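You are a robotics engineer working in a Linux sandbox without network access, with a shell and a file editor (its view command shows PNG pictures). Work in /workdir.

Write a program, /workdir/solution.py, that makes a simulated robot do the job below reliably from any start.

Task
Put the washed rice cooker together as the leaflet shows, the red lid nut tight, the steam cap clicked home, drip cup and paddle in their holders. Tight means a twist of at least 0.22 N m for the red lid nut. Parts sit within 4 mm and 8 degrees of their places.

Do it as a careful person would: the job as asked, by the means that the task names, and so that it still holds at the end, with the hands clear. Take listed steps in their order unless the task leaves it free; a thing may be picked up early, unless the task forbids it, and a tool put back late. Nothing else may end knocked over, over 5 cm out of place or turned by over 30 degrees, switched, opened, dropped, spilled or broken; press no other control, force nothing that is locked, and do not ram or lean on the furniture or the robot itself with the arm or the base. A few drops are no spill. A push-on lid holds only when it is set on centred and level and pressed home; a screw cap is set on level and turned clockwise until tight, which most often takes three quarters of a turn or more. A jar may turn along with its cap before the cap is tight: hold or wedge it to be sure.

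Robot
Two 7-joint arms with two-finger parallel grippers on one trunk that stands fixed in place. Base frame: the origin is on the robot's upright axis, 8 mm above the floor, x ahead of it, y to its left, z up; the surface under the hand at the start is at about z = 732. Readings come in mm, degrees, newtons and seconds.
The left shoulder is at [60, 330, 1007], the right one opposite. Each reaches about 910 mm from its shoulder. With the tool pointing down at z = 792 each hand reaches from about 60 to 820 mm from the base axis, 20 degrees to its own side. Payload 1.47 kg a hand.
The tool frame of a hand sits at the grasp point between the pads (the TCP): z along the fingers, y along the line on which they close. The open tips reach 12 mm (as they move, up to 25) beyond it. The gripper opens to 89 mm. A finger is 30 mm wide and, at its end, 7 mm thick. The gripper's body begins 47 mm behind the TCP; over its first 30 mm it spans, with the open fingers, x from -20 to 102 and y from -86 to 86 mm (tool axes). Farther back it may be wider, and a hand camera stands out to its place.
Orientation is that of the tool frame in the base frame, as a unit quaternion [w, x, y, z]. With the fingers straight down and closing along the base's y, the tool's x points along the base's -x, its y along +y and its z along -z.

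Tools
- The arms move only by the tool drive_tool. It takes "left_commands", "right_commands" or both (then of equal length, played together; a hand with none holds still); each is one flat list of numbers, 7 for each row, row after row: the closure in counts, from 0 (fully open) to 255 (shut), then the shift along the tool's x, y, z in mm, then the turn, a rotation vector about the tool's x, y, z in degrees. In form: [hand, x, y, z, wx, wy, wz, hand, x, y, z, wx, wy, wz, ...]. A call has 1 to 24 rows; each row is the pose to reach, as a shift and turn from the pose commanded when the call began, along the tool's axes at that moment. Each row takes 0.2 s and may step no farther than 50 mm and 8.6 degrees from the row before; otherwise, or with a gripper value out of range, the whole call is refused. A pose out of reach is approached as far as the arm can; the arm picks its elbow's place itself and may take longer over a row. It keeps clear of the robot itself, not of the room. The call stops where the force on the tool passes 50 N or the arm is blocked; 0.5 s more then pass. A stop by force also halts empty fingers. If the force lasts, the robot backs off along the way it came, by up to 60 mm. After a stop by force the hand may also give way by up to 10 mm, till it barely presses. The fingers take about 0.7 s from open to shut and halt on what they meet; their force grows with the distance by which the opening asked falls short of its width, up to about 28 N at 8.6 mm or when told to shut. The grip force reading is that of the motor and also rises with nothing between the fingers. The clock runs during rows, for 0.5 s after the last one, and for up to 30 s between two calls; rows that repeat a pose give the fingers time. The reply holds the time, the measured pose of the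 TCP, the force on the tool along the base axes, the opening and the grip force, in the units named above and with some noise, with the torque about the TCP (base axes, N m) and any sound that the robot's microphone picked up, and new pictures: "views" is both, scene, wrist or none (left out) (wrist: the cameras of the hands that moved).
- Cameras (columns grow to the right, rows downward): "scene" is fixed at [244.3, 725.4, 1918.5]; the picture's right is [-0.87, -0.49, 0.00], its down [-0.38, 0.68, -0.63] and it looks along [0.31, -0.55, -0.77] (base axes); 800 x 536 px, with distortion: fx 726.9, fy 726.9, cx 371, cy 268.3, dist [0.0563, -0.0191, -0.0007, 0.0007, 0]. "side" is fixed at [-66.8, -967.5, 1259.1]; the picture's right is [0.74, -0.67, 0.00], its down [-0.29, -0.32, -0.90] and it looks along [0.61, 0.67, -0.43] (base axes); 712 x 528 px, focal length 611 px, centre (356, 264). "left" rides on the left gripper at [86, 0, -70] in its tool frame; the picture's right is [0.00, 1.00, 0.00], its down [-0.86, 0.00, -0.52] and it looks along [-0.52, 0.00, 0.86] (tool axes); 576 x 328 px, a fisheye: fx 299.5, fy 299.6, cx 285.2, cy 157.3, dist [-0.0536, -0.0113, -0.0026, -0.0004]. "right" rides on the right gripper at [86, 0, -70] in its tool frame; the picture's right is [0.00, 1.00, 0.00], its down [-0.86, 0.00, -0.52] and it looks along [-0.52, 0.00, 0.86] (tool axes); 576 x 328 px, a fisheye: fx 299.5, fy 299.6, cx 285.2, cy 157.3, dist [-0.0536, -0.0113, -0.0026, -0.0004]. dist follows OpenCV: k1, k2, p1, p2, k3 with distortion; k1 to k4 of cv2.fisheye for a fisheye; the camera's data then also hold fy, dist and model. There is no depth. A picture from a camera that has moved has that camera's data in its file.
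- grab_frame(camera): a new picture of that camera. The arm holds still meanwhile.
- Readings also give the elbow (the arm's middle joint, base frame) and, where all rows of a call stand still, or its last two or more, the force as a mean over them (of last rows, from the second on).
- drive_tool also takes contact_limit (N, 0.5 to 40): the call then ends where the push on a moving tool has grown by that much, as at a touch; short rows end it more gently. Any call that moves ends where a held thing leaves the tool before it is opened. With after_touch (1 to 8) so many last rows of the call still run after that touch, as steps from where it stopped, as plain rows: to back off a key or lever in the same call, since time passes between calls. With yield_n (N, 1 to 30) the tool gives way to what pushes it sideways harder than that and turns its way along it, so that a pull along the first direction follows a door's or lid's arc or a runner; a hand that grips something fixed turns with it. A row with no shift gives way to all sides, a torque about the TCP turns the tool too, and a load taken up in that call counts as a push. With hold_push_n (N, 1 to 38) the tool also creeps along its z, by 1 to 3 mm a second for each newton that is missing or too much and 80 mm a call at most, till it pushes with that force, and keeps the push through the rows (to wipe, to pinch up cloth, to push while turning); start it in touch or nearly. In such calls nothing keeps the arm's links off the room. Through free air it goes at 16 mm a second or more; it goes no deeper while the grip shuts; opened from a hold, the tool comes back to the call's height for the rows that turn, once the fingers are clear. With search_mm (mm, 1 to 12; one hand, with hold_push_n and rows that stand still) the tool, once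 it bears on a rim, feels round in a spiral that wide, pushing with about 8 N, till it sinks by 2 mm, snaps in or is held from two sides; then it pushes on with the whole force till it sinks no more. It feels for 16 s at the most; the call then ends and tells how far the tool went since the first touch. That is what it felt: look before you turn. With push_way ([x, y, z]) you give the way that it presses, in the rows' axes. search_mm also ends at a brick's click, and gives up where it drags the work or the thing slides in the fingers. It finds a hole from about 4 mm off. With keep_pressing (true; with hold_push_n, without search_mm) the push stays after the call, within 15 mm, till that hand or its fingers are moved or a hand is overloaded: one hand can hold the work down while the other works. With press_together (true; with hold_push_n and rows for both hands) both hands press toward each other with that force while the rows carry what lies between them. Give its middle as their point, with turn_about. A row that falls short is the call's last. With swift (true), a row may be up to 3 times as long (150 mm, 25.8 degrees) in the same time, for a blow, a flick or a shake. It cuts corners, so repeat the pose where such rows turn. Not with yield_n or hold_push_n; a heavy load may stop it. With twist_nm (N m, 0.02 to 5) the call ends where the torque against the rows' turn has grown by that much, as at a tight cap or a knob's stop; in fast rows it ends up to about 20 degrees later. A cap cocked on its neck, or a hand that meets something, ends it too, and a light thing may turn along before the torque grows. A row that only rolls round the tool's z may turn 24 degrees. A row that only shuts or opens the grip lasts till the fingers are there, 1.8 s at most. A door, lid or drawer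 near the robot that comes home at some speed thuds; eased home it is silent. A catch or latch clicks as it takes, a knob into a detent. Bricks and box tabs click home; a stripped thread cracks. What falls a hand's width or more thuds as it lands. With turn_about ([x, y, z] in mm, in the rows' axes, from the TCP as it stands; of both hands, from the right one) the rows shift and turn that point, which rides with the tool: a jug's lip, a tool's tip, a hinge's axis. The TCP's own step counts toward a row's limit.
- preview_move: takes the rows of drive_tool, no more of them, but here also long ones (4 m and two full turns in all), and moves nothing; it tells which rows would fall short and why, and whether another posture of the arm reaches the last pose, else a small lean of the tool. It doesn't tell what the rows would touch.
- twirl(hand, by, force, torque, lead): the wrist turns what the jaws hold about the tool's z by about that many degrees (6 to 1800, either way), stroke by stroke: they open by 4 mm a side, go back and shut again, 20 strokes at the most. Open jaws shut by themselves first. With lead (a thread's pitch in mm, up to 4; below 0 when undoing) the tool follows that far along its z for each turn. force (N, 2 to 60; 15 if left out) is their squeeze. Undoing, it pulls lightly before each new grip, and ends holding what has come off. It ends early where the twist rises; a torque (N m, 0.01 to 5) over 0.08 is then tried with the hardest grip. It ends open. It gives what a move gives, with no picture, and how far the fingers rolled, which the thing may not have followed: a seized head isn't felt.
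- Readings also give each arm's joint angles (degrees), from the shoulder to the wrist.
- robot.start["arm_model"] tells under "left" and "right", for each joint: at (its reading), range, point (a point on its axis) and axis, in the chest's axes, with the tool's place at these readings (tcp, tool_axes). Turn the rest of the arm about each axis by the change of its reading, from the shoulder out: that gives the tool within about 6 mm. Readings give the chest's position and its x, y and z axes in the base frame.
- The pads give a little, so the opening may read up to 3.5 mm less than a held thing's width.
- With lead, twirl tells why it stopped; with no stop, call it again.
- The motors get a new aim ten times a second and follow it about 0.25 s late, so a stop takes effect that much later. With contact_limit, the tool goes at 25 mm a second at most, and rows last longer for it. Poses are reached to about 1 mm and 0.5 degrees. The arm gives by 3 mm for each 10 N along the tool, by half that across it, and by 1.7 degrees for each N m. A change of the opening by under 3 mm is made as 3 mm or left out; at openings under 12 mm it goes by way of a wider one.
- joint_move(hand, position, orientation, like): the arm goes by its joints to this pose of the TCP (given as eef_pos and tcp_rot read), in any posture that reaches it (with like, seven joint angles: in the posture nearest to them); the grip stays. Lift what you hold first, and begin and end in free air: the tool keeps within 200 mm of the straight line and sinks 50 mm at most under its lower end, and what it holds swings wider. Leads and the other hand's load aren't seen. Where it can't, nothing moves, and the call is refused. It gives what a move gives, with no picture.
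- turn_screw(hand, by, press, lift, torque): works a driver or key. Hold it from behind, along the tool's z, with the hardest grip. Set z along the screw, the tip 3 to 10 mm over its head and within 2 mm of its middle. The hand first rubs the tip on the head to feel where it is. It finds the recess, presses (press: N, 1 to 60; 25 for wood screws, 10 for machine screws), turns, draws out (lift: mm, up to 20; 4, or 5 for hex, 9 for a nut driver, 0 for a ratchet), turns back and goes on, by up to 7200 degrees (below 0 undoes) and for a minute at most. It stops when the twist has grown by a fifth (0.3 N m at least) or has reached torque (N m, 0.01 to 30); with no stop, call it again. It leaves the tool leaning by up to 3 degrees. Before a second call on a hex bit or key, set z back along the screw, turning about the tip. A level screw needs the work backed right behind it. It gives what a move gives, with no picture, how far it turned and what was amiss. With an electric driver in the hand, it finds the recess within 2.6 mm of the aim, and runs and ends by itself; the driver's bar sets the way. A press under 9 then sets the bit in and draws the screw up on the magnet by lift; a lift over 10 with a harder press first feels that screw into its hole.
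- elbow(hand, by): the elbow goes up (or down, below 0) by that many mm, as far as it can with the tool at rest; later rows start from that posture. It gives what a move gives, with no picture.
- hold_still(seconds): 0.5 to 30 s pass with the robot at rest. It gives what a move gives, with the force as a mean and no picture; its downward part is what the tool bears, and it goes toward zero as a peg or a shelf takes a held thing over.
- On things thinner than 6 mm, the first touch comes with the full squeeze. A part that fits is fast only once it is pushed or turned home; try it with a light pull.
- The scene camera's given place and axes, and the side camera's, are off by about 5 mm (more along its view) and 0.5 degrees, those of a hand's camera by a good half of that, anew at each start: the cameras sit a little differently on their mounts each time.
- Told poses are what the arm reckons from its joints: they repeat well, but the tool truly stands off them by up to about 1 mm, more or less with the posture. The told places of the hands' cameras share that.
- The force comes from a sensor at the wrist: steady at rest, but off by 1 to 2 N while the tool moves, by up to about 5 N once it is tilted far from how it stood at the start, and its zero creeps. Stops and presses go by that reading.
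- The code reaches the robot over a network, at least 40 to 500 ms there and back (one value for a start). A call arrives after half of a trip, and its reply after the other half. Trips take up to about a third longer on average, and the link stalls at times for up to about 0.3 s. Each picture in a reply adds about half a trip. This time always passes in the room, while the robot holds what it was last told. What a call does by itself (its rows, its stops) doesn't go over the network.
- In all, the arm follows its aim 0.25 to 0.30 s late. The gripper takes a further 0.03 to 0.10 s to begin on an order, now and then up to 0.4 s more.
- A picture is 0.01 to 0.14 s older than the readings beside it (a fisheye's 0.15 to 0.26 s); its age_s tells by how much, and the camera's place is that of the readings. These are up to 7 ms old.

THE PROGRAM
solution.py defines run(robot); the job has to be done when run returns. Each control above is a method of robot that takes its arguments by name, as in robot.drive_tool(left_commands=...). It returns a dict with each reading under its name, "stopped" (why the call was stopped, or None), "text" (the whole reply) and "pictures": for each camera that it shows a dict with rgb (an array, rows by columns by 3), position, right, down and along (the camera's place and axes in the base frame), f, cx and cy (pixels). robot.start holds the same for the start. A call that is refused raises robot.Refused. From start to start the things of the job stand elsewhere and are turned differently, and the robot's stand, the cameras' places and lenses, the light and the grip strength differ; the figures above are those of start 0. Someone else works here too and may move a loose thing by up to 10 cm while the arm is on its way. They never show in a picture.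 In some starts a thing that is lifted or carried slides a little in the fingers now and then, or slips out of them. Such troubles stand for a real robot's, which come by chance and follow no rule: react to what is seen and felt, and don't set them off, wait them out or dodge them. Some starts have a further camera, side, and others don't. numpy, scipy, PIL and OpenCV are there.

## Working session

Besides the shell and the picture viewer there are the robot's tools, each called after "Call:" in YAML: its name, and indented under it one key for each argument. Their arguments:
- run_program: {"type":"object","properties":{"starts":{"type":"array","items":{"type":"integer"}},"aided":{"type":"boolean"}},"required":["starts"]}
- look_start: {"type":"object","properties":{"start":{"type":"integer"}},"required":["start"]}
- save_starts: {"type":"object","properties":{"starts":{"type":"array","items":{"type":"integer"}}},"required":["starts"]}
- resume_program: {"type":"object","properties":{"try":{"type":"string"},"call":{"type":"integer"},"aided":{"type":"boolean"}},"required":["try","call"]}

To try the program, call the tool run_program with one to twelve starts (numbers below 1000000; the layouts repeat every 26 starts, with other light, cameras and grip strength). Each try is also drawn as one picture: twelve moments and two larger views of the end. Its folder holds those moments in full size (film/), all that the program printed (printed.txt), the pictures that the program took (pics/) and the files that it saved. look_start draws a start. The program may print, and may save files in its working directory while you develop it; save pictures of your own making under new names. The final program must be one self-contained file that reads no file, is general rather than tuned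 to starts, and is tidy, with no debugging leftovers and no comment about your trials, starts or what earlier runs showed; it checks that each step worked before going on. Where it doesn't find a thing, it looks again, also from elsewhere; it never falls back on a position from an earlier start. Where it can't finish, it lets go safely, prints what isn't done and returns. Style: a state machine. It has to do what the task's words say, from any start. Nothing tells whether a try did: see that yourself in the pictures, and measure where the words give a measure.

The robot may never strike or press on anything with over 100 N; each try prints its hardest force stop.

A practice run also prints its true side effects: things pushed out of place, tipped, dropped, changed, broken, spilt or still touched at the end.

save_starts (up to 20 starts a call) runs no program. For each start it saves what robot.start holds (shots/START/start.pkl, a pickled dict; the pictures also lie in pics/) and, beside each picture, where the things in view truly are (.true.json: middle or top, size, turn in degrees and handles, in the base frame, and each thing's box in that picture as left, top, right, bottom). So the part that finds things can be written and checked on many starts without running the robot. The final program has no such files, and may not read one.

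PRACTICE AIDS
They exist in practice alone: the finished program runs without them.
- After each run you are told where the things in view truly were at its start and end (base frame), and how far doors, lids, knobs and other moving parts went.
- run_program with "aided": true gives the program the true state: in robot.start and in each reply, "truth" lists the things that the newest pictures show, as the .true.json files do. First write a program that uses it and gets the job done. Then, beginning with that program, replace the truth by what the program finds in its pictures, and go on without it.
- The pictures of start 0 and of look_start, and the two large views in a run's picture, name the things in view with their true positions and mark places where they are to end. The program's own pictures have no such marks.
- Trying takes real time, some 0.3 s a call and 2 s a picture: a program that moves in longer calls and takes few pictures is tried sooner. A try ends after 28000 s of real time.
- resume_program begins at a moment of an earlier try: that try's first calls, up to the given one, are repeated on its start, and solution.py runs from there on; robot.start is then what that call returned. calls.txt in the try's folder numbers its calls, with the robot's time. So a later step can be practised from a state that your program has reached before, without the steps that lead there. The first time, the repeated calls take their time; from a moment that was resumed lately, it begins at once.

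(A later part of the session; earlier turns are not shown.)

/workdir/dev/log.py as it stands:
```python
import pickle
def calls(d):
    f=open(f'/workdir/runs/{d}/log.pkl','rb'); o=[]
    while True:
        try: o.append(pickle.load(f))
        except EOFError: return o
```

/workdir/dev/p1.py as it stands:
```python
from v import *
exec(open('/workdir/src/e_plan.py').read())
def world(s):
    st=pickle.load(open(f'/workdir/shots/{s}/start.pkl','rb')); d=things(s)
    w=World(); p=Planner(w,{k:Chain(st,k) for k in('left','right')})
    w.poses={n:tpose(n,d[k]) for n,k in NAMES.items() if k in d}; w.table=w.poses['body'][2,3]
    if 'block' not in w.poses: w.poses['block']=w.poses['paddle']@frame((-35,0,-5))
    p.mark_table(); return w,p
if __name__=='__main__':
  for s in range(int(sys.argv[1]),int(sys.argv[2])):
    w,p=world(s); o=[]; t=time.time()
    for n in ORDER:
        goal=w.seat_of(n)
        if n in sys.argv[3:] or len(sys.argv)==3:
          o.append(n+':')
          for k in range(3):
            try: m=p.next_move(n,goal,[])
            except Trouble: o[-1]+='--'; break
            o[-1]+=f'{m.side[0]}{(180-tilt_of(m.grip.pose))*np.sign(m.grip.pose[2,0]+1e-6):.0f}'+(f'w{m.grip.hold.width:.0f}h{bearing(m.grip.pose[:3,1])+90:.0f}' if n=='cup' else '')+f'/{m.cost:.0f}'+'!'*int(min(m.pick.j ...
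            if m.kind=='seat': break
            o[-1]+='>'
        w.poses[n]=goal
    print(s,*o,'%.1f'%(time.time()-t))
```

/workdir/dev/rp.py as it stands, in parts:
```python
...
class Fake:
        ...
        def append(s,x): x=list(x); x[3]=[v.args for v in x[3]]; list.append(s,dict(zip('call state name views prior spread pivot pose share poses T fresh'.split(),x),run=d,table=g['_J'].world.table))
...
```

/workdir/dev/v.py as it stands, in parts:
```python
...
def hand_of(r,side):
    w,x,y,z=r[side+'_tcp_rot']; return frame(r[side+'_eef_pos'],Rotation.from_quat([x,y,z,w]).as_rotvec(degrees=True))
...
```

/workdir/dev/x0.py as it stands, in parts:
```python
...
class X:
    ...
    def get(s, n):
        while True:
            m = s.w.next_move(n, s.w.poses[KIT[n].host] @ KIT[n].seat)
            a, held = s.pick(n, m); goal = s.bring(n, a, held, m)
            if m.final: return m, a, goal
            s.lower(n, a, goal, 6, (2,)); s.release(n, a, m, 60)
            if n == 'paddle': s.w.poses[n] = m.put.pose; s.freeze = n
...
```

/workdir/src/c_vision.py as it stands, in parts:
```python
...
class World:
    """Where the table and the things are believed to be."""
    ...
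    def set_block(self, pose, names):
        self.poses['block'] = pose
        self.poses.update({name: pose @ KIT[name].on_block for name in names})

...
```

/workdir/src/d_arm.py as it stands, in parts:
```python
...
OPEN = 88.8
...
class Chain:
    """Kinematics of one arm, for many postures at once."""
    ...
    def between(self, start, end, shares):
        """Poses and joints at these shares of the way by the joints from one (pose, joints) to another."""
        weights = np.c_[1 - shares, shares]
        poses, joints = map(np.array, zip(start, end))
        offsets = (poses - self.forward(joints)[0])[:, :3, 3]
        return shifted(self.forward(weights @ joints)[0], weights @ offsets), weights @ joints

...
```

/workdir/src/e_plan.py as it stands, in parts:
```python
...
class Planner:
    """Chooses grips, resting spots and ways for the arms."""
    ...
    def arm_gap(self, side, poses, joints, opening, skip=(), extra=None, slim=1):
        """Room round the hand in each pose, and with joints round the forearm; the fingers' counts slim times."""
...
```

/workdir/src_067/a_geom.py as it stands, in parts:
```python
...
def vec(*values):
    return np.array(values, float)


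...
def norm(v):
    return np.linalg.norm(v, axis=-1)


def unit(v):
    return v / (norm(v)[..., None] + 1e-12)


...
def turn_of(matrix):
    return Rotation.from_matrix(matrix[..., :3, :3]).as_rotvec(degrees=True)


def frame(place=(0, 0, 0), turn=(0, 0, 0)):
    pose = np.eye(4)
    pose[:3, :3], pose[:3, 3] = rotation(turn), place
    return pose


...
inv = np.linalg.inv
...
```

```bash
cd /workdir; grep -vE "^      \." runs/070_start187/printed.txt | cut -c1-200 | head -90; cat runs/067_start187/printed.txt
```

```text
== survey ['pin'] call 2 t 818 cpu 1
== look_again ['pin'] call 27 t 842 cpu 2
== plan ['pin'] call 27 t 842 cpu 2
   move left seat w 14 lean 30 cost 1.9 [ 22.  49.   2.  82.  36.  31. -69.] [35. 43. -0. 71. -2. 36.  4.]
== approach ['pin'] call 28 t 845 cpu 3
   track approach pin 0.53 d [-0.9  0.4  0. ] [-0.  0. -0.] err [-0.9  0.4  6. ] yaw -0.0 tilt 0.0/83 | prior err [0. 0. 6.] yaw -0.0 tilt 0.0/83
Trouble: the float pin is not where it was
== recover ['pin'] call 31 t 849 cpu 3
== search ['pin'] call 32 t 851 cpu 3
   track follow body 0.84 d [ 1.   0.1 -0.5] [ 0.   0.  -0.6] err [ 1.   0.2 -0. ] yaw -0.6 tilt 0.0/0 | prior err [0.  0.  0.5] yaw 0.0 tilt 0.0/0
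   track sight pin 0.50 d [ 0.1 -0.2 -0.3] [ 0.  0. -0.] err [ -12.5 -117.7  152.2] yaw 0.0 tilt 0.0/83 | prior err [ -12.6 -117.5  152.5] yaw 0.0 tilt 0.0/83
   track follow body 0.89 d [-0.1  0.3  0.4] [ 0.  -0.  -0.1] err [0.9 0.6 0.4] yaw -0.7 tilt 0.0/0 | prior err [ 1.   0.2 -0. ] yaw -0.6 tilt 0.0/0
   track sight pin 0.48 d [ 1.  -1.9  0.6] [0. 0. 0.] err [ -11.7 -119.1  153.4] yaw 0.0 tilt 0.0/83 | prior err [ -12.6 -117.2  152.9] yaw 0.0 tilt 0.0/83
   track follow body 0.68 d [ 0.  -0.4  0.1] [0.  0.  0.1] err [0.9 0.2 0.5] yaw -0.6 tilt 0.0/0 | prior err [0.9 0.6 0.4] yaw -0.7 tilt 0.0/0
   track sight pin 0.49 d [0.6 1.7 0.2] [-0.  0.  0.] err [ -12.  -115.8  153.2] yaw 0.0 tilt 0.0/83 | prior err [ -12.7 -117.5  153. ] yaw 0.0 tilt 0.0/83
   track follow block 0.84 d [2.3 1.4 0.7] [ 0.  -0.  -0.3] err [2.5 0.9 0.7] yaw -0.3 tilt 0.0/0 | prior err [0. 0. 0.] yaw 0.0 tilt 0.0/0
   track follow block 0.70 d [-1.7 -0.6  0.7] [ 0.  -0.  -0.5] err [0.8 0.6 1.4] yaw 0.2 tilt 0.0/0 | prior err [2.5 0.9 0.7] yaw 0.7 tilt 0.0/0
   track sight pin 0.29 d [0.7 1.4 0.2] [-0.  0.  0.] err [-156.2  340.5   15.6] yaw 0.0 tilt 0.0/83 | prior err [-157.2  339.3   15.4] yaw 0.0 tilt 0.0/83
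   track follow body 0.84 d [-0.9 -0.8  0.2] [-0.   0.   0.7] err [-0.  -0.7  0.7] yaw 0.1 tilt 0.0/0 | prior err [0.9 0.2 0.5] yaw -0.6 tilt 0.0/0
   track follow block 0.93 d [-2.   1.9  0.3] [-0. -0. -0.] err [-0.7  2.9  1.7] yaw 0.1 tilt 0.0/0 | prior err [0.8 0.6 1.4] yaw 0.2 tilt 0.0/0
   track sight pin 0.32 d [-0.3 -0.5  0. ] [ 0. -0.  0.] err [-159.2  341.2   15.7] yaw 0.0 tilt 0.0/83 | prior err [-158.7  341.6   15.7] yaw 0.0 tilt 0.0/83
== plan ['pin'] call 208 t 1150 cpu 27
   move left relay w 9 lean -118 cost 5.7 [17. 54.  1. 73. 45. 47. 84.] [ 41.  35.  -0. 103. -28.  69. -33.]
== approach ['pin'] call 209 t 1156 cpu 30
   track approach pin 0.71 d [ 0.   2.6 -0.7] [-0.  -0.  -0.9] err [0.2 3.5 2.3] yaw -0.0 tilt 83.0/83 | prior err [0.  0.9 3. ] yaw -0.0 tilt 83.0/83
== grasp ['pin'] call 212 t 1160 cpu 30
== carry ['pin'] call 217 t 1170 cpu 30
== set_down ['pin'] call 221 t 1185 cpu 31
== plan ['pin'] call 226 t 1192 cpu 31
   move right seat w 14 lean 83 cost 9.0 [ 48.  43.   0.  88.  -0.  49. -42.] [ 42.  46.  -1.  85. -85.  84. 130.]
== approach ['pin'] call 227 t 1198 cpu 34
   track approach pin 0.70 d [-0.6  3.9 -0.3] [ 0.   0.  -0.6] err [-0.4  1.4  0. ] yaw -0.0 tilt 83.0/83 | prior err [ 0.3 -2.5  0.3] yaw -0.0 tilt 83.0/83
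== grasp ['pin'] call 230 t 1202 cpu 34
== carry ['pin'] call 241 t 1216 cpu 34
== align ['pin'] call 245 t 1232 cpu 34
   track see_held pin 0.93 d [-0.2  0.  -1.1] [-0.   1.6 -0.1] err [0.5 0.4 0.8] yaw 0.0 tilt 1.6/1 | prior err [0.9 0.1 0.8] yaw 0.0 tilt 0.0/1
   track sight lid 0.96 d [ 1.1  0.1 -0.1] [-0.  -0.  -0.1] err [ 1.1 -0.6  0.1] yaw -0.0 tilt 0.0/0 | prior err [-0.  -0.7  0.2] yaw 0.1 tilt 0.0/0
== lower ['pin'] call 247 t 1233 cpu 34
== release ['pin'] call 253 t 1241 cpu 34
== check ['pin'] call 255 t 1243 cpu 34
   track sight pin 0.93 d [1.1 0.2 0. ] [0. 0. 0.] err [0.8 0.3 0.2] yaw 0.0 tilt 0.0/0 | prior err [-0.1  1.   0.1] yaw 0.0 tilt 0.0/0
== advance ['pin'] call 257 t 1244 cpu 34
The float pin is in place.
== plan [] call 257 t 1244 cpu 34
== finish [] call 257 t 1244 cpu 34
END [] t1250 pin 3.5/0 weight 423.7/0 paddle 650.4/108 cup 534.6/0
                                                                                                                                                                                                        
The inner pot is in place.
The steaming insert is in place.
The sealing gasket is in place.
The pressure plate is in place.
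The lid shell is in place.
The red lid nut is in place.
The steam cap is in place.
Trouble: the left arm was stopped on its way: stopped in row 11 (left hand): the held thing left the tool; the commanded pose is now the measured one
Trouble: no grip found for the float pin
Trouble: no grip found for the float pin
Trouble: no grip found for the float pin
Trouble: no grip found for the float pin
Trouble: no grip found for the float pin
Trouble: no grip found for the float pin
Trouble: no grip found for the float pin
Not done: float pin, pressure weight, rice paddle, drip cup
```

View /workdir/runs/070_start187/film.png

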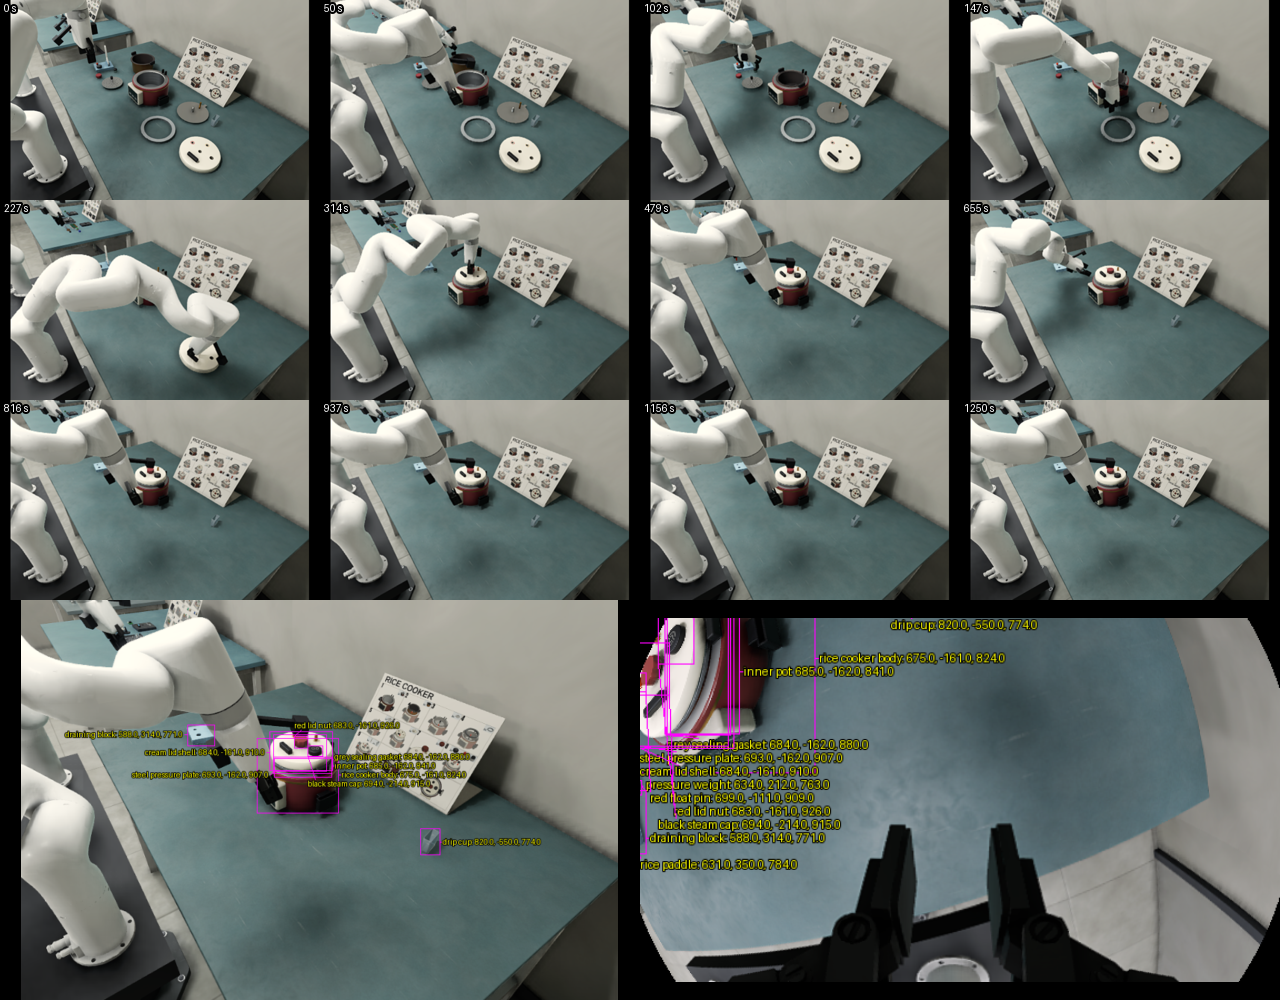

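```bash
cd /workdir; ls runs/067_start187/film runs/067_start187/pics | head -120 | tr '\n' ' '; cd dev; python - <<'E'
from log import calls
C=calls('070_start187')
last=None
for i,c in enumerate(C):
    if isinstance(c[2],dict) and c[2].get('pictures'):
        for t in c[2].get('truth',[]):
            if t['name']=='rice paddle':
                k=(tuple(t['centre']),t['tilt'])
                if k!=last: print(i,k); last=k
E
```

```text
runs/067_start187/film: 00_0s.png 01_50s.png 02_77s.png 03_116s.png 04_164s.png 05_203s.png 06_283s.png 07_349s.png 08_479s.png 09_655s.png 10_733s.png 11_816s.png  runs/067_start187/pics: 000_left.json 000_left.png 000_right.json 000_right.png 000_scene.json 000_scene.png 000_side.json 000_side.png 004_left.json 004_left.png 007_left.json 007_left.png 011_left.json 011_left.png 014_left.json 014_left.png 018_right.json 018_right.png 021_right.json 021_right.png 025_right.json 025_right.png 028_right.json 028_right.png 033_left.json 033_left.png 051_left.json 051_left.png 055_left.json 055_left.png 071_left.json 071_left.png 076_right.json 076_right.png 090_right.json 090_right.png 100_right.json 100_right.png 107_right.json 107_right.png 128_right.json 128_right.png 135_right.json 135_right.png 140_right.json 140_right.png 143_right.json 143_right.png 156_right.json 156_right.png 166_right.json 166_right.png 171_right.json 171_right.png 190_right.json 190_right.png 203_right.json 203_right.png 208_right.json 208_right.png 220_right.json 220_right.png 231_right.json 231_right.png 288_right.json 288_right.png 292_right.json 292_right.png 308_right.json 308_right.png 321_right.json 321_right.png 340_left.json 340_left.png 358_right.json 358_right.png 362_right.json 362_right.png 365_right.json 365_right.png 368_right.json 368_right.png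 374_left.json 374_left.png 380_left.json 380_left.png 384_left.json 384_left.png 387_left.json 387_left.png 391_left.json 391_left.png 397_right.json 397_right.png 402_left.json 402_left.png 407_left.json 407_left.png 411_left.json 411_left.png 415_left.json 415_left.png 419_left.json 419_left.png 424_right.json 5 ((621.0, 307.0, 837.0), 1)
115 ((631.0, 350.0, 784.0), 108)
```

```bash
cd /workdir; grep -E "^      \.([3-9][0-9]|1[01][0-9]) " runs/070_start187/printed.txt | cut -c1-200; cd dev; python - <<'E'
from log import calls
C=calls('070_start187')
print([(i,list(c[2]['pictures'])[0][0]) for i,c in enumerate(C[:130]) if isinstance(c[2],dict) and c[2].get('pictures') and any(t['name']=='rice paddle' for t in c[2].get('truth',[]))])
E
```

```text
      .32 l [  0.   22.5   0.  -39.    0.    0.   -0. ]  [705.   22.3 908. ] F [ 0.1 -0.2  0.3] T-0.01 w 88.4 
      .33 l J [27 37  0 66  1 56  0]  [ 715.4    5.9 1010.5] F [-0.1 -0.5  0.1] T0.01 w 88.4 
      .36 l J [ 49  21  -1 103 -68  54 110]  [580.7 -36.2 970.8] F [-1.4 -0.1 -0.3] T-0.05 w 88.4 
      .39 l J [ 24  21   2 103  -1  54   1]  [567.4  78.8 888.6] F [0.2 0.1 0.1] T-0.02 w 88.4 
      .40 l J [   2   21    3  103   68   53 -110]  [668.1 138.  970.8] F [-0.3 -0.4  1. ] T0.04 w 88.4 
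      .43 l J [ 26  33   0 125   1 -33  -1]  [639.   39.5 856.4] F [-0.7 -0.4  0. ] T0.08 w 88.4 
      .46 l J [ 26  44   1 128   0 -59  -1]  [619.7  48.1 835.7] F [-0.7 -0.8  0.3] T0.14 w 88.4 
      .49 l J [-20 -39   0 138   0  60  -1]  [ 399.7  459.5 1080. ] F [-0.4 -0.4  0. ] T-0.01 w 88.4 
      .50 r J [ 44  28  -1  97 -70  49 109]  [633.2  27.6 946.9] F [-0.7 -2.   1.1] T0.24 w 88.7 
      .51 r J [ 45  37  -4  97 -77  45 120]  [633.1  27.5 858.3] F [-0.7 -1.3  1.1] T0.17 w 88.7 
      .54 r J [ 44  28  -2  97 -70  49 108]  [633.2  26.3 947.2] F [-0.9 -1.9  1.2] T0.23 w 88.7 
      .55 r J [-21 -39   0 139   0  60  -1]  [ 399.5 -460.3 1080.5] F [-0.3 -0.9  0.6] T0.03 w 88.7 
      .56 l J [ 40  32   0  88 -66  54 104]  [674.8   1.  970.7] F [-1.1 -0.1 -0.4] T-0.06 w 88.4 
      .59 l J [19 31  1 88 -1 53  0]  [658.3 111.5 889.6] F [ 0.1  0.  -0.1] T-0.02 w 88.4 
      .60 l J [  -1   32    1   88   66   54 -104]  [742.  184.9 970. ] F [-0.3 -0.6  0.4] T0.05 w 88.4 
      .63 l J [20 25  0 94  0 22  0]  [ 736.2   82.9 1000.6] F [-0.5 -0.3  0.1] T0.03 w 88.4 
      .66 l J [-20 -39  -1 139   0  60  -1]  [ 399.6  459.9 1079.5] F [-0.3  0.  -0.3] T-0.03 w 88.4 
      .67 r J [ 44  28  -1  97 -70  49 108]  [632.   27.3 949.1] F [-0.7 -1.8  1.1] T0.23 w 88.7 
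      .68 r J [ 45  36  -3  97 -77  46 119]  [632.7  26.8 859.1] F [-1. -2.  1.] T0.25 w 88.7 
      .71 r J [ 44  28  -1  97 -70  49 108]  [632.4  26.6 949.4] F [-0.7 -2.   1. ] T0.26 w 88.7 
      .72 r J [-21 -39   0 139   0  60  -1]  [ 399.4 -460.  1079.5] F [ 0.  -1.1  0.6] T0.04 w 88.7 
      .73 l J [ 27  32   0 126   0 -33   0]  [637.9  38.7 859.4] F [-0.9 -0.4  0.3] T0.09 w 88.4 
      .76 l J [ 27  43   0 128   0 -59   0]  [619.3  48.2 837.3] F [-1.2 -0.7  0.2] T0.15 w 88.4 
      .79 l J [-20 -39   0 139   0  60  -1]  [ 400.5  459.8 1080.2] F [-0.4 -0.2  0. ] T-0.01 w 88.4 
      .80 r J [10 46  3 50 -2 62  1]  [ 803.9 -179.4 1010.8] F [-0.5 -1.1  0.6] T0.03 w 88.7 
      .83 r J [-20 -39  -1 139   0  60  -1]  [ 399.9 -460.1 1080.1] F [-0.3 -1.   0.8] T0.04 w 88.7 
      .84 l J [ 16  61   4  42  53  60 -84]  [776.2 -44.1 970.3] F [ 0.1 -0.3  0.7] T-0.02 w 88.4 
      .87 l J [-20 -39  -1 139   0  60  -1]  [ 400.4  459.9 1080.3] F [-0.3 -0.1 -0.1] T-0.01 w 88.4 
      .88 r J [ -11   26    2   97   67   53 -107]  [ 723.8 -294.9  970.6] F [-0.9 -0.5  0.6] T-0.08 w 88.7 
      .91 r J [-21 -39   0 139   0  60  -1]  [ 400.2 -459.8 1080.2] F [-0.4 -1.3  0.5] T0.05 w 88.7 
      .92 l J [ 29  -7   2 125   1  40   0]  [ 503.6   58.7 1010. ] F [ 0.  -0.3  0. ] T0.01 w 88.4 
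      .95 l J [ 63 -12   4 142 -66  61 121]  [365.9  27.8 970.4] F [-0.9 -0.2 -0.3] T-0.02 w 88.4 
      .98 l J [ 31 -12   0 142   0  62   0]  [340.7 159.5 887.2] F [ 0.4  0.3 -0.1] T-0.01 w 88.4 
      .99 l J [  -3  -12   -2  142   66   62 -121]  [468.4 194.3 970.3] F [-0.2 -0.2  0.5] T0.01 w 88.4 
      .102 l J [ 26  24  -1 112   1   7   0]  [666.8  38.9 918.1] F [-0.2 -0.1  0. ] T0.00 w 88.4 
      .103 l J [ 26  28   0 113   1   1  -1]  [666.1  39.1 877. ] F [-0.8 -0.4  0.4] T0.05 w 88.4 
      .106 l J [ 25  32   1 127   1 -34  -1]  [636.2  54.2 856.8] F [-0.8 -0.4  0.4] T0.07 w 88.4 
      .109 l J [ 24  43   1 129   0 -60  -1]  [617.9  62.7 835.4] F [-0.9 -0.4  0.4] T0.09 w 88.4 
      .112 l J [-20 -39   0 139   0  60  -1]  [ 400.1  459.7 1079.7] F [-0.2  0.4 -0.1] T-0.04 w 88.4 
      .113 r J [ 18 -17   1 135   0  40   0]  [ 503.4 -180.  1010.5] F [-0.4 -1.1  0.7] T0.03 w 88.7 
      .116 r J [ -21  -20   -3  149   62   66 -122]  [ 439.1 -303.9  969.9] F [-1.  -0.3  0.4] T-0.11 w 88.7 
      .119 r J [ 19 -20   1 149   0  67   0]  [ 317.5 -241.5  887.3] F [-0.3  0.1  0.7] T-0.01 w 88.7 
[(5, 'l'), (8, 'l'), (11, 'l'), (14, 'l'), (17, 'r'), (20, 'r'), (23, 'r'), (26, 'r'), (27, 's'), (31, 'l'), (35, 'l'), (38, 'l'), (42, 'l'), (45, 'l'), (48, 'l'), (53, 'r'), (58, 'l'), (62, 'l'), (65, 'l'), (70, 'r'), (75, 'l'), (78, 'l'), (82, 'r'), (86, 'l'), (90, 'r'), (94, 'l'), (97, 'l'), (101, 'l'), (105, 'l'), (108, 'l'), (111, 'l'), (115, 'r'), (118, 'r'), (122, 'r'), (126, 'l'), (129, 'l')]
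```

```bash
cd /workdir/dev; cat > k187.py <<'E'
from p1 import *
from log import calls
C=calls('070_start187'); st=C[0][2]; ch=Chain(st,'left')
print(C[112][1], C[112][2]['text'][:600], C[111][2]['time'],C[112][2]['time'])
a,b=C[110][2],C[112][2]
A=(hand_of(a,'left'),vec(*a['left_joint angles'])); B=(hand_of(b,'left'),vec(*b['left_joint angles']))
w=World(); w.table=750; w.set_block(frame((588,314,750),(0,0,-11)),['paddle']); p=Planner(w,{'left':ch})
P,J=ch.between(A,B,np.linspace(0,1,21))
g=p.arm_gap('left',P,J,OPEN)
for x,j,k in zip(P,J,g): print(x[:3,3].round(),j.round(),k.round(1))
print(w.poses['paddle'][:3,3])
E
python k187.py
```

```text
Traceback (most recent call last):
  File "/workdir/dev/k187.py", line 4, in <module>
    print(C[112][1], C[112][2]['text'][:600], C[111][2]['time'],C[112][2]['time'])
                                              ~~~~~~~~~^^^^^^^^
KeyError: 'time'
```

```bash
cd /workdir/dev; sed -i "s/C\[111\]\[2\]\['time'\]/C[110][2]['time']/" k187.py; python k187.py
```

```text
{'hand': 'left', 'position': [400.0, 460.0, 1080.0], 'orientation': [-0.030153689607045737, 0.9698463103929542, 0.1710100716628343, 0.17101007166283436], 'like': [-21.113355879667196, -38.8225651127514, -0.006921052592505612, 138.69590476681498, 0.4370261547423943, 60.128200133314664, -1.2837216865983976]} time: 988.3
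left_eef_pos: [400.1, 459.7, 1079.7]
left_tcp_rot: [-0.032, 0.97, 0.171, 0.171]
left_contact_force: [-0.2, 0.4, -0.1]
left_wrist_torque: [-0.02, 0.02, -0.04]
left_width: 88.4
left_grasp_force: 0.1
left_joint angles: [-20.5, -38.8, -0.4, 138.7, -0.1, 60.0, -0.7]
left_elbow: [-74.0, 281.0, 1268.0]
right_eef_pos: [400.6, -459.7, 1080.3]
right_tcp_rot: [0.03, 0.97, -0.17, 0.17]
right_contact_force: [0.0, -1.2, 0.6]
right_wrist_torque: [0.17, 0.0, 0.04]
right_width: 88.7
right_grasp_force: 0.1
right_joint angles: [-20.7, -38.6, -0.3, 138.4, 0.2, 60.3, -1.1]
right_elbow: [-73.0, -280.0,  982.6 988.3
[618.  63. 835.] [ 25.  43.   1. 129.  -0. -60.  -1.] 52.7
[634.  83. 849.] [ 22.  39.   1. 130.  -0. -54.  -1.] 77.5
[647. 105. 864.] [ 20.  35.   1. 130.  -0. -48.  -1.] 91.8
[657. 128. 879.] [ 18.  31.   1. 131.  -0. -42.  -1.] 69.8
[664. 153. 894.] [ 16.  27.   1. 131.  -0. -36.  -1.] 47.3
[668. 178. 908.] [ 13.  22.   1. 132.  -0. -30.  -1.] 28.5
[669. 204. 923.] [ 11.  18.   1. 132.  -0. -24.  -1.] 24.1
[667. 230. 938.] [  9.  14.   1. 133.  -0. -18.  -1.] 32.4
[662. 256. 953.] [  7.  10.   0. 133.  -0. -12.  -1.] 38.6
[653. 281. 967.] [  4.   6.   0. 134.  -0.  -6.  -1.] 43.0
[642. 306. 981.] [  2.   2.   0. 134.  -0.  -0.  -1.] 58.9
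[628. 329. 994.] [ -0.  -2.   0. 134.  -0.   6.  -1.] 57.9
[ 611.  352. 1006.] [ -2.  -6.   0. 135.  -0.  12.  -1.] 68.6
[ 591.  373. 1019.] [ -5. -10.   0. 135.  -0.  18.  -1.] 84.9
[ 569.  392. 1030.] [ -7. -14.   0. 136.  -0.  24.  -1.] 95.0
[ 545.  409. 1040.] [ -9. -18.  -0. 136.  -0.  30.  -1.] 95.0
[ 519.  424. 1050.] [-11. -22.  -0. 137.  -0.  36.  -1.] 95.0
[ 491.  437. 1059.] [-14. -27.  -0. 137.  -0.  42.  -1.] 95.0
[ 462.  447. 1067.] [-16. -31.  -0. 138.  -0.  48.  -1.] 95.0
[ 431.  455. 1074.] [-18. -35.  -0. 138.  -0.  54.  -1.] 95.0
[ 400.  460. 1080.] [-20. -39.  -0. 139.  -0.  60.  -1.] 95.0
[622.36 307.32 755.  ]
```

```bash
cd /workdir; sed -n '600,608p' runs/070_start187/calls.txt; cat > solution.py <<'E'
def run(robot):
    def show(tag):
        r=robot.grab_frame(camera='scene')
        print(tag,[(t['centre'],t['tilt']) for t in r['truth'] if t['name']=='rice paddle'])
    print(robot.start.get('left_eef_pos'))
    show('start'); r=robot.hold_still(seconds=2); print(r['left_eef_pos'],r['time']); 
    r=robot.drive_tool(left_commands=[255,0,0,0,0,0,0]); print(r['time'])
    r=robot.joint_move(hand='left',position=[400.,460.,1080.],orientation=[-0.030153689607045737, 0.9698463103929542, 0.1710100716628343, 0.17101007166283436],like=[-21.1, -38.8, 0, 138.7, 0.4, 60.1, -1.3])
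    print(r['time']); show('after')
E
```

```text
600 980.2 s hold_still
601 980.2 s grab_frame
602 981.6 s joint_move
603 982.6 s hold_still
604 982.7 s grab_frame
605 988.3 s joint_move
606 990.7 s joint_move
607 991.7 s hold_still
608 991.8 s grab_frame
```

Call:
resume_program:
  try: "070_start187"
  call: 604
  aided: true

```text
start 187: the program ran to its end; ended at 991 s after 5 calls; force stops 0; side effects: none; picture: runs/071_start187/film.png
truly, at the start (base frame, mm): rice cooker body middle [675.0, -161.0, 824.0], turned -90.0 degrees; inner pot middle [814.0, 119.0, 806.0], turned -81.0 degrees; steaming insert middle [544.0, 81.0, 781.0], turned -86.0 degrees; grey sealing gasket middle [554.0, -417.0, 757.0], turned -98.0 degrees; steel pressure plate middle [798.0, -425.0, 776.0], turned -92.0 degrees; cream lid shell middle [617.0, -639.0, 770.0], turned -85.0 degrees; pressure weight middle [634.0, 212.0, 763.0], turned -79.0 degrees; red float pin middle [554.0, 346.0, 770.0], turned -101.0 degrees; drip cup middle [820.0, -550.0, 774.0], turned -77.0 degrees; rice paddle middle [621.0, 307.0, 837.0], turned -101.0 degrees; red lid nut middle [504.0, 208.0, 762.0], turned -81.0 degrees; black steam cap middle [550.0, 301.0, 773.0], turned -101.0 degrees; draining block middle [588.0, 314.0, 771.0], turned -101.0 degrees
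truly, at the end (base frame, mm): rice cooker body middle [675.0, -161.0, 824.0], turned -90.0 degrees; inner pot middle [685.0, -162.0, 841.0], turned -90.0 degrees; grey sealing gasket middle [684.0, -162.0, 880.0], turned -68.0 degrees; steel pressure plate middle [693.0, -162.0, 907.0], turned -92.0 degrees; cream lid shell middle [684.0, -161.0, 910.0], turned -92.0 degrees; pressure weight middle [634.0, 212.0, 763.0], turned -79.0 degrees; red float pin middle [712.0, 8.0, 756.0], turned -123.0 degrees; drip cup middle [820.0, -550.0, 774.0], turned -77.0 degrees; rice paddle middle [636.0, 377.0, 787.0], turned 80.0 degrees; red lid nut middle [683.0, -161.0, 926.0], turned -122.0 degrees; black steam cap middle [694.0, -214.0, 915.0], turned 163.0 degrees; draining block middle [588.0, 314.0, 771.0], turned -101.0 degrees
[618.3, 62.3, 835.5]
start [([636.0, 377.0, 787.0], 111)]
[618.3, 62.2, 835.5] 986.4
987.8
991.1
after [([636.0, 377.0, 787.0], 111)]
```

```bash
cd /workdir/dev; python - <<'E'
from log import calls
C=calls('070_start187')
L=[(i,c[0],c[1]) for i,c in enumerate(C[:113]) if c[0] in('joint_move','drive_tool')]
open('/workdir/solution.py','w').write('L=%r\n'%L+'''
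def run(robot):
    last=None
    for i,k,kw in L:
        r=getattr(robot,k)(**kw)
        if i>31 and (kw.get('hand')=='left' or 'left_commands' in kw):
            robot.hold_still(seconds=.5)
            g=robot.grab_frame(camera='scene')
            now=[(t['centre'],t['tilt']) for t in g['truth'] if t['name']=='rice paddle']
            print(i,r['left_eef_pos'],r['left_joint angles'],now,[l for l in r['text'].splitlines() if 'heard' in l])
            if now and now[0][1]>20: break
''')
E
```

```text
(no output)
```

Call:
resume_program:
  try: "067_start187"
  call: 493
  aided: true

```text
start 187: the program ran to its end; ended at 968 s after 105 calls; force stops 0; side effects: none; picture: runs/072_start187/film.png
truly, at the start (base frame, mm): rice cooker body middle [675.0, -161.0, 824.0], turned -90.0 degrees; inner pot middle [814.0, 119.0, 806.0], turned -81.0 degrees; steaming insert middle [544.0, 81.0, 781.0], turned -86.0 degrees; grey sealing gasket middle [554.0, -417.0, 757.0], turned -98.0 degrees; steel pressure plate middle [798.0, -425.0, 776.0], turned -92.0 degrees; cream lid shell middle [617.0, -639.0, 770.0], turned -85.0 degrees; pressure weight middle [634.0, 212.0, 763.0], turned -79.0 degrees; red float pin middle [554.0, 346.0, 770.0], turned -101.0 degrees; drip cup middle [820.0, -550.0, 774.0], turned -77.0 degrees; rice paddle middle [621.0, 307.0, 837.0], turned -101.0 degrees; red lid nut middle [504.0, 208.0, 762.0], turned -81.0 degrees; black steam cap middle [550.0, 301.0, 773.0], turned -101.0 degrees; draining block middle [588.0, 314.0, 771.0], turned -101.0 degrees
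truly, at the end (base frame, mm): rice cooker body middle [675.0, -161.0, 824.0], turned -90.0 degrees; inner pot middle [685.0, -162.0, 841.0], turned -90.0 degrees; grey sealing gasket middle [684.0, -162.0, 880.0], turned -68.0 degrees; steel pressure plate middle [693.0, -162.0, 907.0], turned -92.0 degrees; cream lid shell middle [684.0, -161.0, 910.0], turned -92.0 degrees; pressure weight middle [634.0, 212.0, 763.0], turned -79.0 degrees; red float pin middle [712.0, 8.0, 756.0], turned -123.0 degrees; drip cup middle [820.0, -550.0, 774.0], turned -77.0 degrees; rice paddle middle [601.0, 323.0, 837.0], turned -95.0 degrees; red lid nut middle [683.0, -161.0, 926.0], turned -122.0 degrees; black steam cap middle [694.0, -214.0, 915.0], turned 163.0 degrees; draining block middle [568.0, 326.0, 771.0], turned -95.0 degrees
6.3, 970.5] [49.2, 20.9, -1.3, 103.3, -68.5, 53.5, 109.8] [([621.0, 307.0, 837.0], 1)] []
39 [567.1, 79.6, 889.4] [24.8, 21.2, 1.5, 102.9, -0.5, 54.2, 0.2] [([621.0, 307.0, 837.0], 1)] []
40 [667.1, 138.9, 970.2] [1.8, 21.1, 3.0, 103.3, 68.1, 53.3, -109.7] [([621.0, 307.0, 837.0], 1)] []
43 [638.0, 39.5, 856.8] [27.0, 32.7, 0.0, 125.6, 1.0, -33.2, -0.7] [([621.0, 307.0, 837.0], 1)] []
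46 [620.0, 48.0, 835.1] [26.5, 43.5, 0.4, 127.6, 0.4, -59.0, -0.4] [([621.0, 307.0, 837.0], 1)] []
49 [399.7, 460.5, 1080.5] [-20.3, -38.6, -0.7, 138.4, -0.2, 60.5, -0.8] [([601.0, 323.0, 837.0], 2)] []
56 [674.4, 1.5, 970.1] [40.6, 31.5, -0.9, 88.2, -66.1, 53.9, 104.0] [([601.0, 323.0, 837.0], 2)] []
59 [657.9, 111.5, 890.0] [19.2, 31.3, 1.1, 88.7, -0.8, 53.4, 0.3] [([601.0, 323.0, 837.0], 2)] []
60 [741.4, 185.2, 971.0] [-0.9, 31.5, 1.4, 88.2, 65.6, 53.7, -103.8] [([601.0, 323.0, 837.0], 2)] []
63 [736.0, 83.4, 1000.7] [19.8, 25.1, 0.3, 94.4, 0.0, 22.6, -0.2] [([601.0, 323.0, 837.0], 2)] []
66 [401.4, 459.7, 1080.0] [-20.3, -38.6, -0.5, 138.6, -0.1, 60.0, -1.0] [([601.0, 323.0, 837.0], 2)] []
73 [637.9, 38.3, 859.0] [26.0, 32.4, 0.9, 125.6, 0.5, -33.1, -0.9] [([601.0, 323.0, 837.0], 2)] []
76 [620.2, 47.9, 836.8] [25.9, 43.2, 1.0, 127.7, 0.1, -58.8, -0.9] [([601.0, 323.0, 837.0], 2)] []
79 [400.2, 459.7, 1080.0] [-20.5, -38.8, -0.4, 138.7, 0.1, 60.0, -0.8] [([601.0, 323.0, 837.0], 2)] []
84 [775.0, -43.0, 970.3] [15.5, 59.8, 3.8, 43.4, 53.4, 59.1, -84.4] [([601.0, 323.0, 837.0], 2)] []
87 [400.6, 460.0, 1080.1] [-20.8, -38.5, -0.2, 138.4, 0.2, 60.3, -1.0] [([601.0, 323.0, 837.0], 2)] []
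92 [502.9, 58.4, 1010.3] [30.0, -6.7, 1.4, 124.9, 0.5, 39.8, -0.3] [([601.0, 323.0, 837.0], 2)] []
95 [365.5, 28.7, 970.7] [62.8, -12.0, 4.4, 141.8, -65.3, 61.5, 120.6] [([601.0, 323.0, 837.0], 2)] []
98 [340.5, 159.7, 887.3] [29.6, -11.9, 1.9, 141.8, 0.0, 61.8, 0.1] [([601.0, 323.0, 837.0], 2)] []
99 [468.6, 195.0, 970.1] [-1.9, -11.6, -2.6, 141.6, 65.6, 61.9, -120.9] [([601.0, 323.0, 837.0], 2)] []
102 [666.3, 38.9, 917.2] [25.7, 23.5, 0.0, 111.9, 0.1, 6.5, -0.3] [([601.0, 323.0, 837.0], 2)] []
103 [666.7, 38.7, 878.5] [25.5, 27.9, 0.1, 112.7, 0.1, 1.3, -0.3] [([601.0, 323.0, 837.0], 2)] []
106 [636.6, 53.7, 857.2] [25.1, 31.7, 0.5, 127.3, 0.0, -34.0, -0.4] [([601.0, 323.0, 837.0], 2)] []
109 [618.3, 62.4, 835.2] [25.0, 42.8, 0.6, 129.2, 0.0, -59.9, -0.5] [([601.0, 323.0, 837.0], 2)] []
112 [399.7, 460.5, 1079.9] [-20.5, -38.7, -0.6, 138.6, 0.1, 60.2, -1.1] [([601.0, 323.0, 837.0], 2)] []
```

```bash
cd /workdir; for t in 50 77 116 164 203 283 349 479 655 733; do awk -v t=$t '$2>t-2.5 && $2<t+2.5 {printf "%s:%s:%s ", $1,$2,$4} END{print "<-",t}' runs/067_start187/calls.txt; done; ls runs/071_start187/film runs/072_start187/film runs/072_start187; grep -n "joint_move" -A1 runs/072_start187/calls.txt | tail -5
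```

```text
29:48.9:drive_tool 30:50.1:drive_tool 31:52.2:drive_tool <- 50
41:74.6:hold_still 42:74.6:grab_frame 43:75.5:drive_tool 44:76.6:hold_still 45:76.7:grab_frame 46:77.8:drive_tool 47:78.6:drive_tool 48:79.3:drive_tool <- 77
69:116.3:drive_tool <- 116
102:163.6:drive_tool <- 164
127:203.2:drive_tool <- 203
183:283.0:drive_tool <- 283
219:347.0:drive_tool 220:347.8:drive_tool 221:348.6:drive_tool 222:350.1:drive_tool <- 349
306:478.8:drive_tool <- 479
401:653.0:joint_move 402:654.0:joint_move 403:655.1:hold_still 404:655.1:grab_frame 405:656.4:joint_move <- 655
448:732.8:joint_move 449:733.8:hold_still 450:733.9:grab_frame <- 733
runs/071_start187/film:
00_814s.png
01_857s.png
02_857s.png
03_904s.png
04_904s.png
05_955s.png
06_955s.png
07_984s.png
08_984s.png
09_991s.png
10_991s.png
11_991s.png

runs/072_start187:
calls.txt
film
film.png
pics
printed.txt
solution.py

runs/072_start187/film:
00_814s.png
01_845s.png
02_854s.png
03_864s.png
04_882s.png
05_894s.png
06_908s.png
07_928s.png
08_944s.png
09_957s.png
10_961s.png
11_968s.png
593:593 962.8 s joint_move
594-594 963.9 s hold_still
--
596:596 967.2 s joint_move
597-597 968.3 s hold_still
```

```bash
cd /workdir/dev; cat > k187b.py <<'E'
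from p1 import *
from log import calls
C=calls('070_start187'); st=C[0][2]; ch={s:Chain(st,s) for s in('left','right')}
T=[l.split() for l in open('/workdir/runs/072_start187/calls.txt')]; T=[(float(t[1]),t[3]) for t in T if t[0].isdigit() and int(t[0])>=493]
D=[b[0]-a[0] for a,b in zip(T,T[1:]) if b[1]=='joint_move']
last=st; R=[]
for i,c in enumerate(C[:113]):
    if c[0]=='joint_move':
        s=c[1]['hand']; A=(hand_of(last,s),vec(*last[s+'_joint angles'])); B=(hand_of(c[2],s),vec(*c[2][s+'_joint angles']))
        P,J=ch[s].between(A,B,np.linspace(0,1,41)); X=P[:,:3,3]
        u=unit(X[-1]-X[0]); perp=norm((X-X[0])-np.outer((X-X[0])@u,u)).max()
        R.append((abs(B[1]-A[1]).max(),i,(B[1]-A[1]).round(),'len %.0f'%norm(np.diff(X,axis=0)).sum(),'turn %.0f'%norm(turn_of(inv(P[:-1])@P[1:])).sum(),'bow %.0f/%.0f'%(norm(X-np.linspace(X[0],X[-1],41)).max(),perp),'dt %.1f'%D[len(R)]))
    if 'time' in c[2]: last=c[2]
for r in sorted(R,key=lambda r:r[0]): print('%.0f'%r[0],*r[1:])
E
python k187b.py
```

```text
6 103 [-0.  4.  0.  1.  0. -6. -0.] len 41 turn 0 bow 0/0 dt 1.0
11 51 [ 1.  9. -2.  0. -7. -4. 11.] len 89 turn 0 bow 2/2 dt 1.1
11 68 [ 1.  9. -2.  0. -7. -4. 11.] len 90 turn 0 bow 2/2 dt 1.0
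11 71 [ -1.  -9.   2.  -0.   7.   4. -11.] len 90 turn 0 bow 2/2 dt 1.0
12 54 [ -1.  -9.   2.   0.   7.   4. -12.] len 90 turn 1 bow 2/2 dt 1.0
26 46 [ -0.  11.   0.   2.  -0. -26.   0.] len 31 turn 13 bow 4/4 dt 1.3
26 76 [  0.  11.   0.   2.   0. -26.  -0.] len 31 turn 13 bow 4/4 dt 1.3
26 109 [ -0.  11.   0.   2.  -1. -26.   0.] len 31 turn 13 bow 4/4 dt 1.3
31 6 [  0.  -7.   4.  -3.  25.  31. -18.] len 104 turn 25 bow 15/11 dt 1.4
34 24 [  1.   7.   2.   4.  23. -34. -17.] len 103 turn 26 bow 15/12 dt 1.4
34 18 [  1.  -7.   2.  -4.  22.  34. -16.] len 103 turn 26 bow 14/10 dt 1.5
35 106 [ -1.   4.   1.  15.  -0. -35.  -0.] len 43 turn 17 bow 7/7 dt 1.5
37 9 [-14.  -6. -17.   7.  12.  -2. -37.] len 263 turn 2 bow 16/16 dt 2.3
37 12 [  2.   8.   0.   5.  14. -37. -10.] len 102 turn 25 bow 12/8 dt 2.3
42 21 [-16.   0. -19.  -0.  14.   0. -42.] len 302 turn 2 bow 20/20 dt 1.6
43 28 [-17. -43.  10.  27. -29.  38.  37.] len 285 turn 35 bow 24/22 dt 2.4
43 15 [ 30.  43.   5. -27. -29. -38.  38.] len 424 turn 36 bow 70/65 dt 1.6
45 29 [ 19.  39.  10. -32.  16.  18. -45.] len 444 turn 65 bow 40/40 dt 1.6
47 3 [ 34.  46.   7. -31. -35. -34.  47.] len 459 turn 37 bow 80/73 dt 1.6
50 92 [ 50.  32.   3. -14.   0. -20.   1.] len 440 turn 51 bow 59/57 dt 2.6
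61 33 [  7.  -0.  -3. -18. -28.  15.  61.] len 106 turn 38 bow 8/8 dt 2.0
64 66 [-40. -64.  -1.  44.  -0.  38.  -1.] len 548 turn 44 bow 88/85 dt 2.9
88 83 [-30. -85.  -3.  88.   2.  -1.  -2.] len 548 turn 31 bow 100/100 dt 3.3
88 80 [ 31.  85.   3. -88.  -2.   2.   2.] len 549 turn 31 bow 101/100 dt 3.3
93 73 [ 47.  71.   1. -13.  -0. -93.   1.] len 598 turn 58 bow 118/117 dt 2.7
100 87 [ -36. -100.   -5.   97.  -53.    0.   82.] len 706 turn 106 bow 128/128 dt 3.5
100 84 [ 36. 100.   5. -97.  53.  -0. -82.] len 706 turn 105 bow 129/128 dt 3.5
103 59 [ -21.   -0.    2.    0.   65.   -1. -103.] len 139 turn 72 bow 29/4 dt 2.9
104 63 [ 21.  -6.  -1.   6. -66. -31. 104.] len 131 turn 57 bow 42/28 dt 2.8
104 60 [ -20.    0.    0.   -0.   67.    0. -104.] len 139 turn 72 bow 29/4 dt 2.8
104 56 [ 60.  70.   0. -50. -66.  -6. 104.] len 597 turn 51 bow 122/104 dt 2.8
106 91 [ -9. -65.  -2.  42. -67.   7. 106.] len 386 turn 87 bow 30/30 dt 3.6
106 88 [   9.   64.    3.  -42.   67.   -7. -106.] len 385 turn 87 bow 29/29 dt 3.6
109 39 [ -25.    0.    4.   -0.   67.    0. -109.] len 143 turn 77 bow 32/7 dt 3.0
109 43 [ 25.  11.  -3.  22. -67. -87. 109.] len 281 turn 78 bow 113/113 dt 3.0
109 55 [ -65.  -67.    1.   42.   70.   12. -109.] len 611 turn 52 bow 129/108 dt 3.7
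109 67 [ 64.  66.  -0. -42. -70. -11. 109.] len 610 turn 52 bow 128/107 dt 3.1
109 72 [ -64.  -67.    0.   42.   70.   11. -109.] len 609 turn 52 bow 128/107 dt 2.9
110 36 [ 22. -16.  -1.  37. -69.  -2. 110.] len 154 turn 65 bow 21/21 dt 3.0
110 50 [ 66.  67.  -2. -42. -71. -11. 110.] len 611 turn 52 bow 129/107 dt 3.7
110 40 [ -22.    0.    1.    0.   69.   -0. -110.] len 144 turn 77 bow 33/7 dt 2.9
119 79 [-47. -82.  -1.  11.   0. 119.  -1.] len 625 turn 67 bow 144/144 dt 3.1
120 49 [-46. -82.  -1.  11.  -0. 120.   0.] len 628 turn 68 bow 146/145 dt 3.3
120 112 [-45. -82.  -2.   9.   0. 120.  -0.] len 613 turn 66 bow 142/142 dt 3.3
121 98 [ -32.    0.   -4.   -0.   66.    1. -121.] len 164 turn 92 bow 43/18 dt 3.1
121 102 [ 29.  35.   1. -30. -65. -55. 121.] len 318 turn 73 bow 86/78 dt 3.3
121 95 [ 34.  -5.   2.  17. -66.  21. 121.] len 164 turn 68 bow 43/26 dt 4.0
122 99 [ -34.    0.   -2.   -0.   66.    0. -122.] len 162 turn 93 bow 43/18 dt 3.1
```

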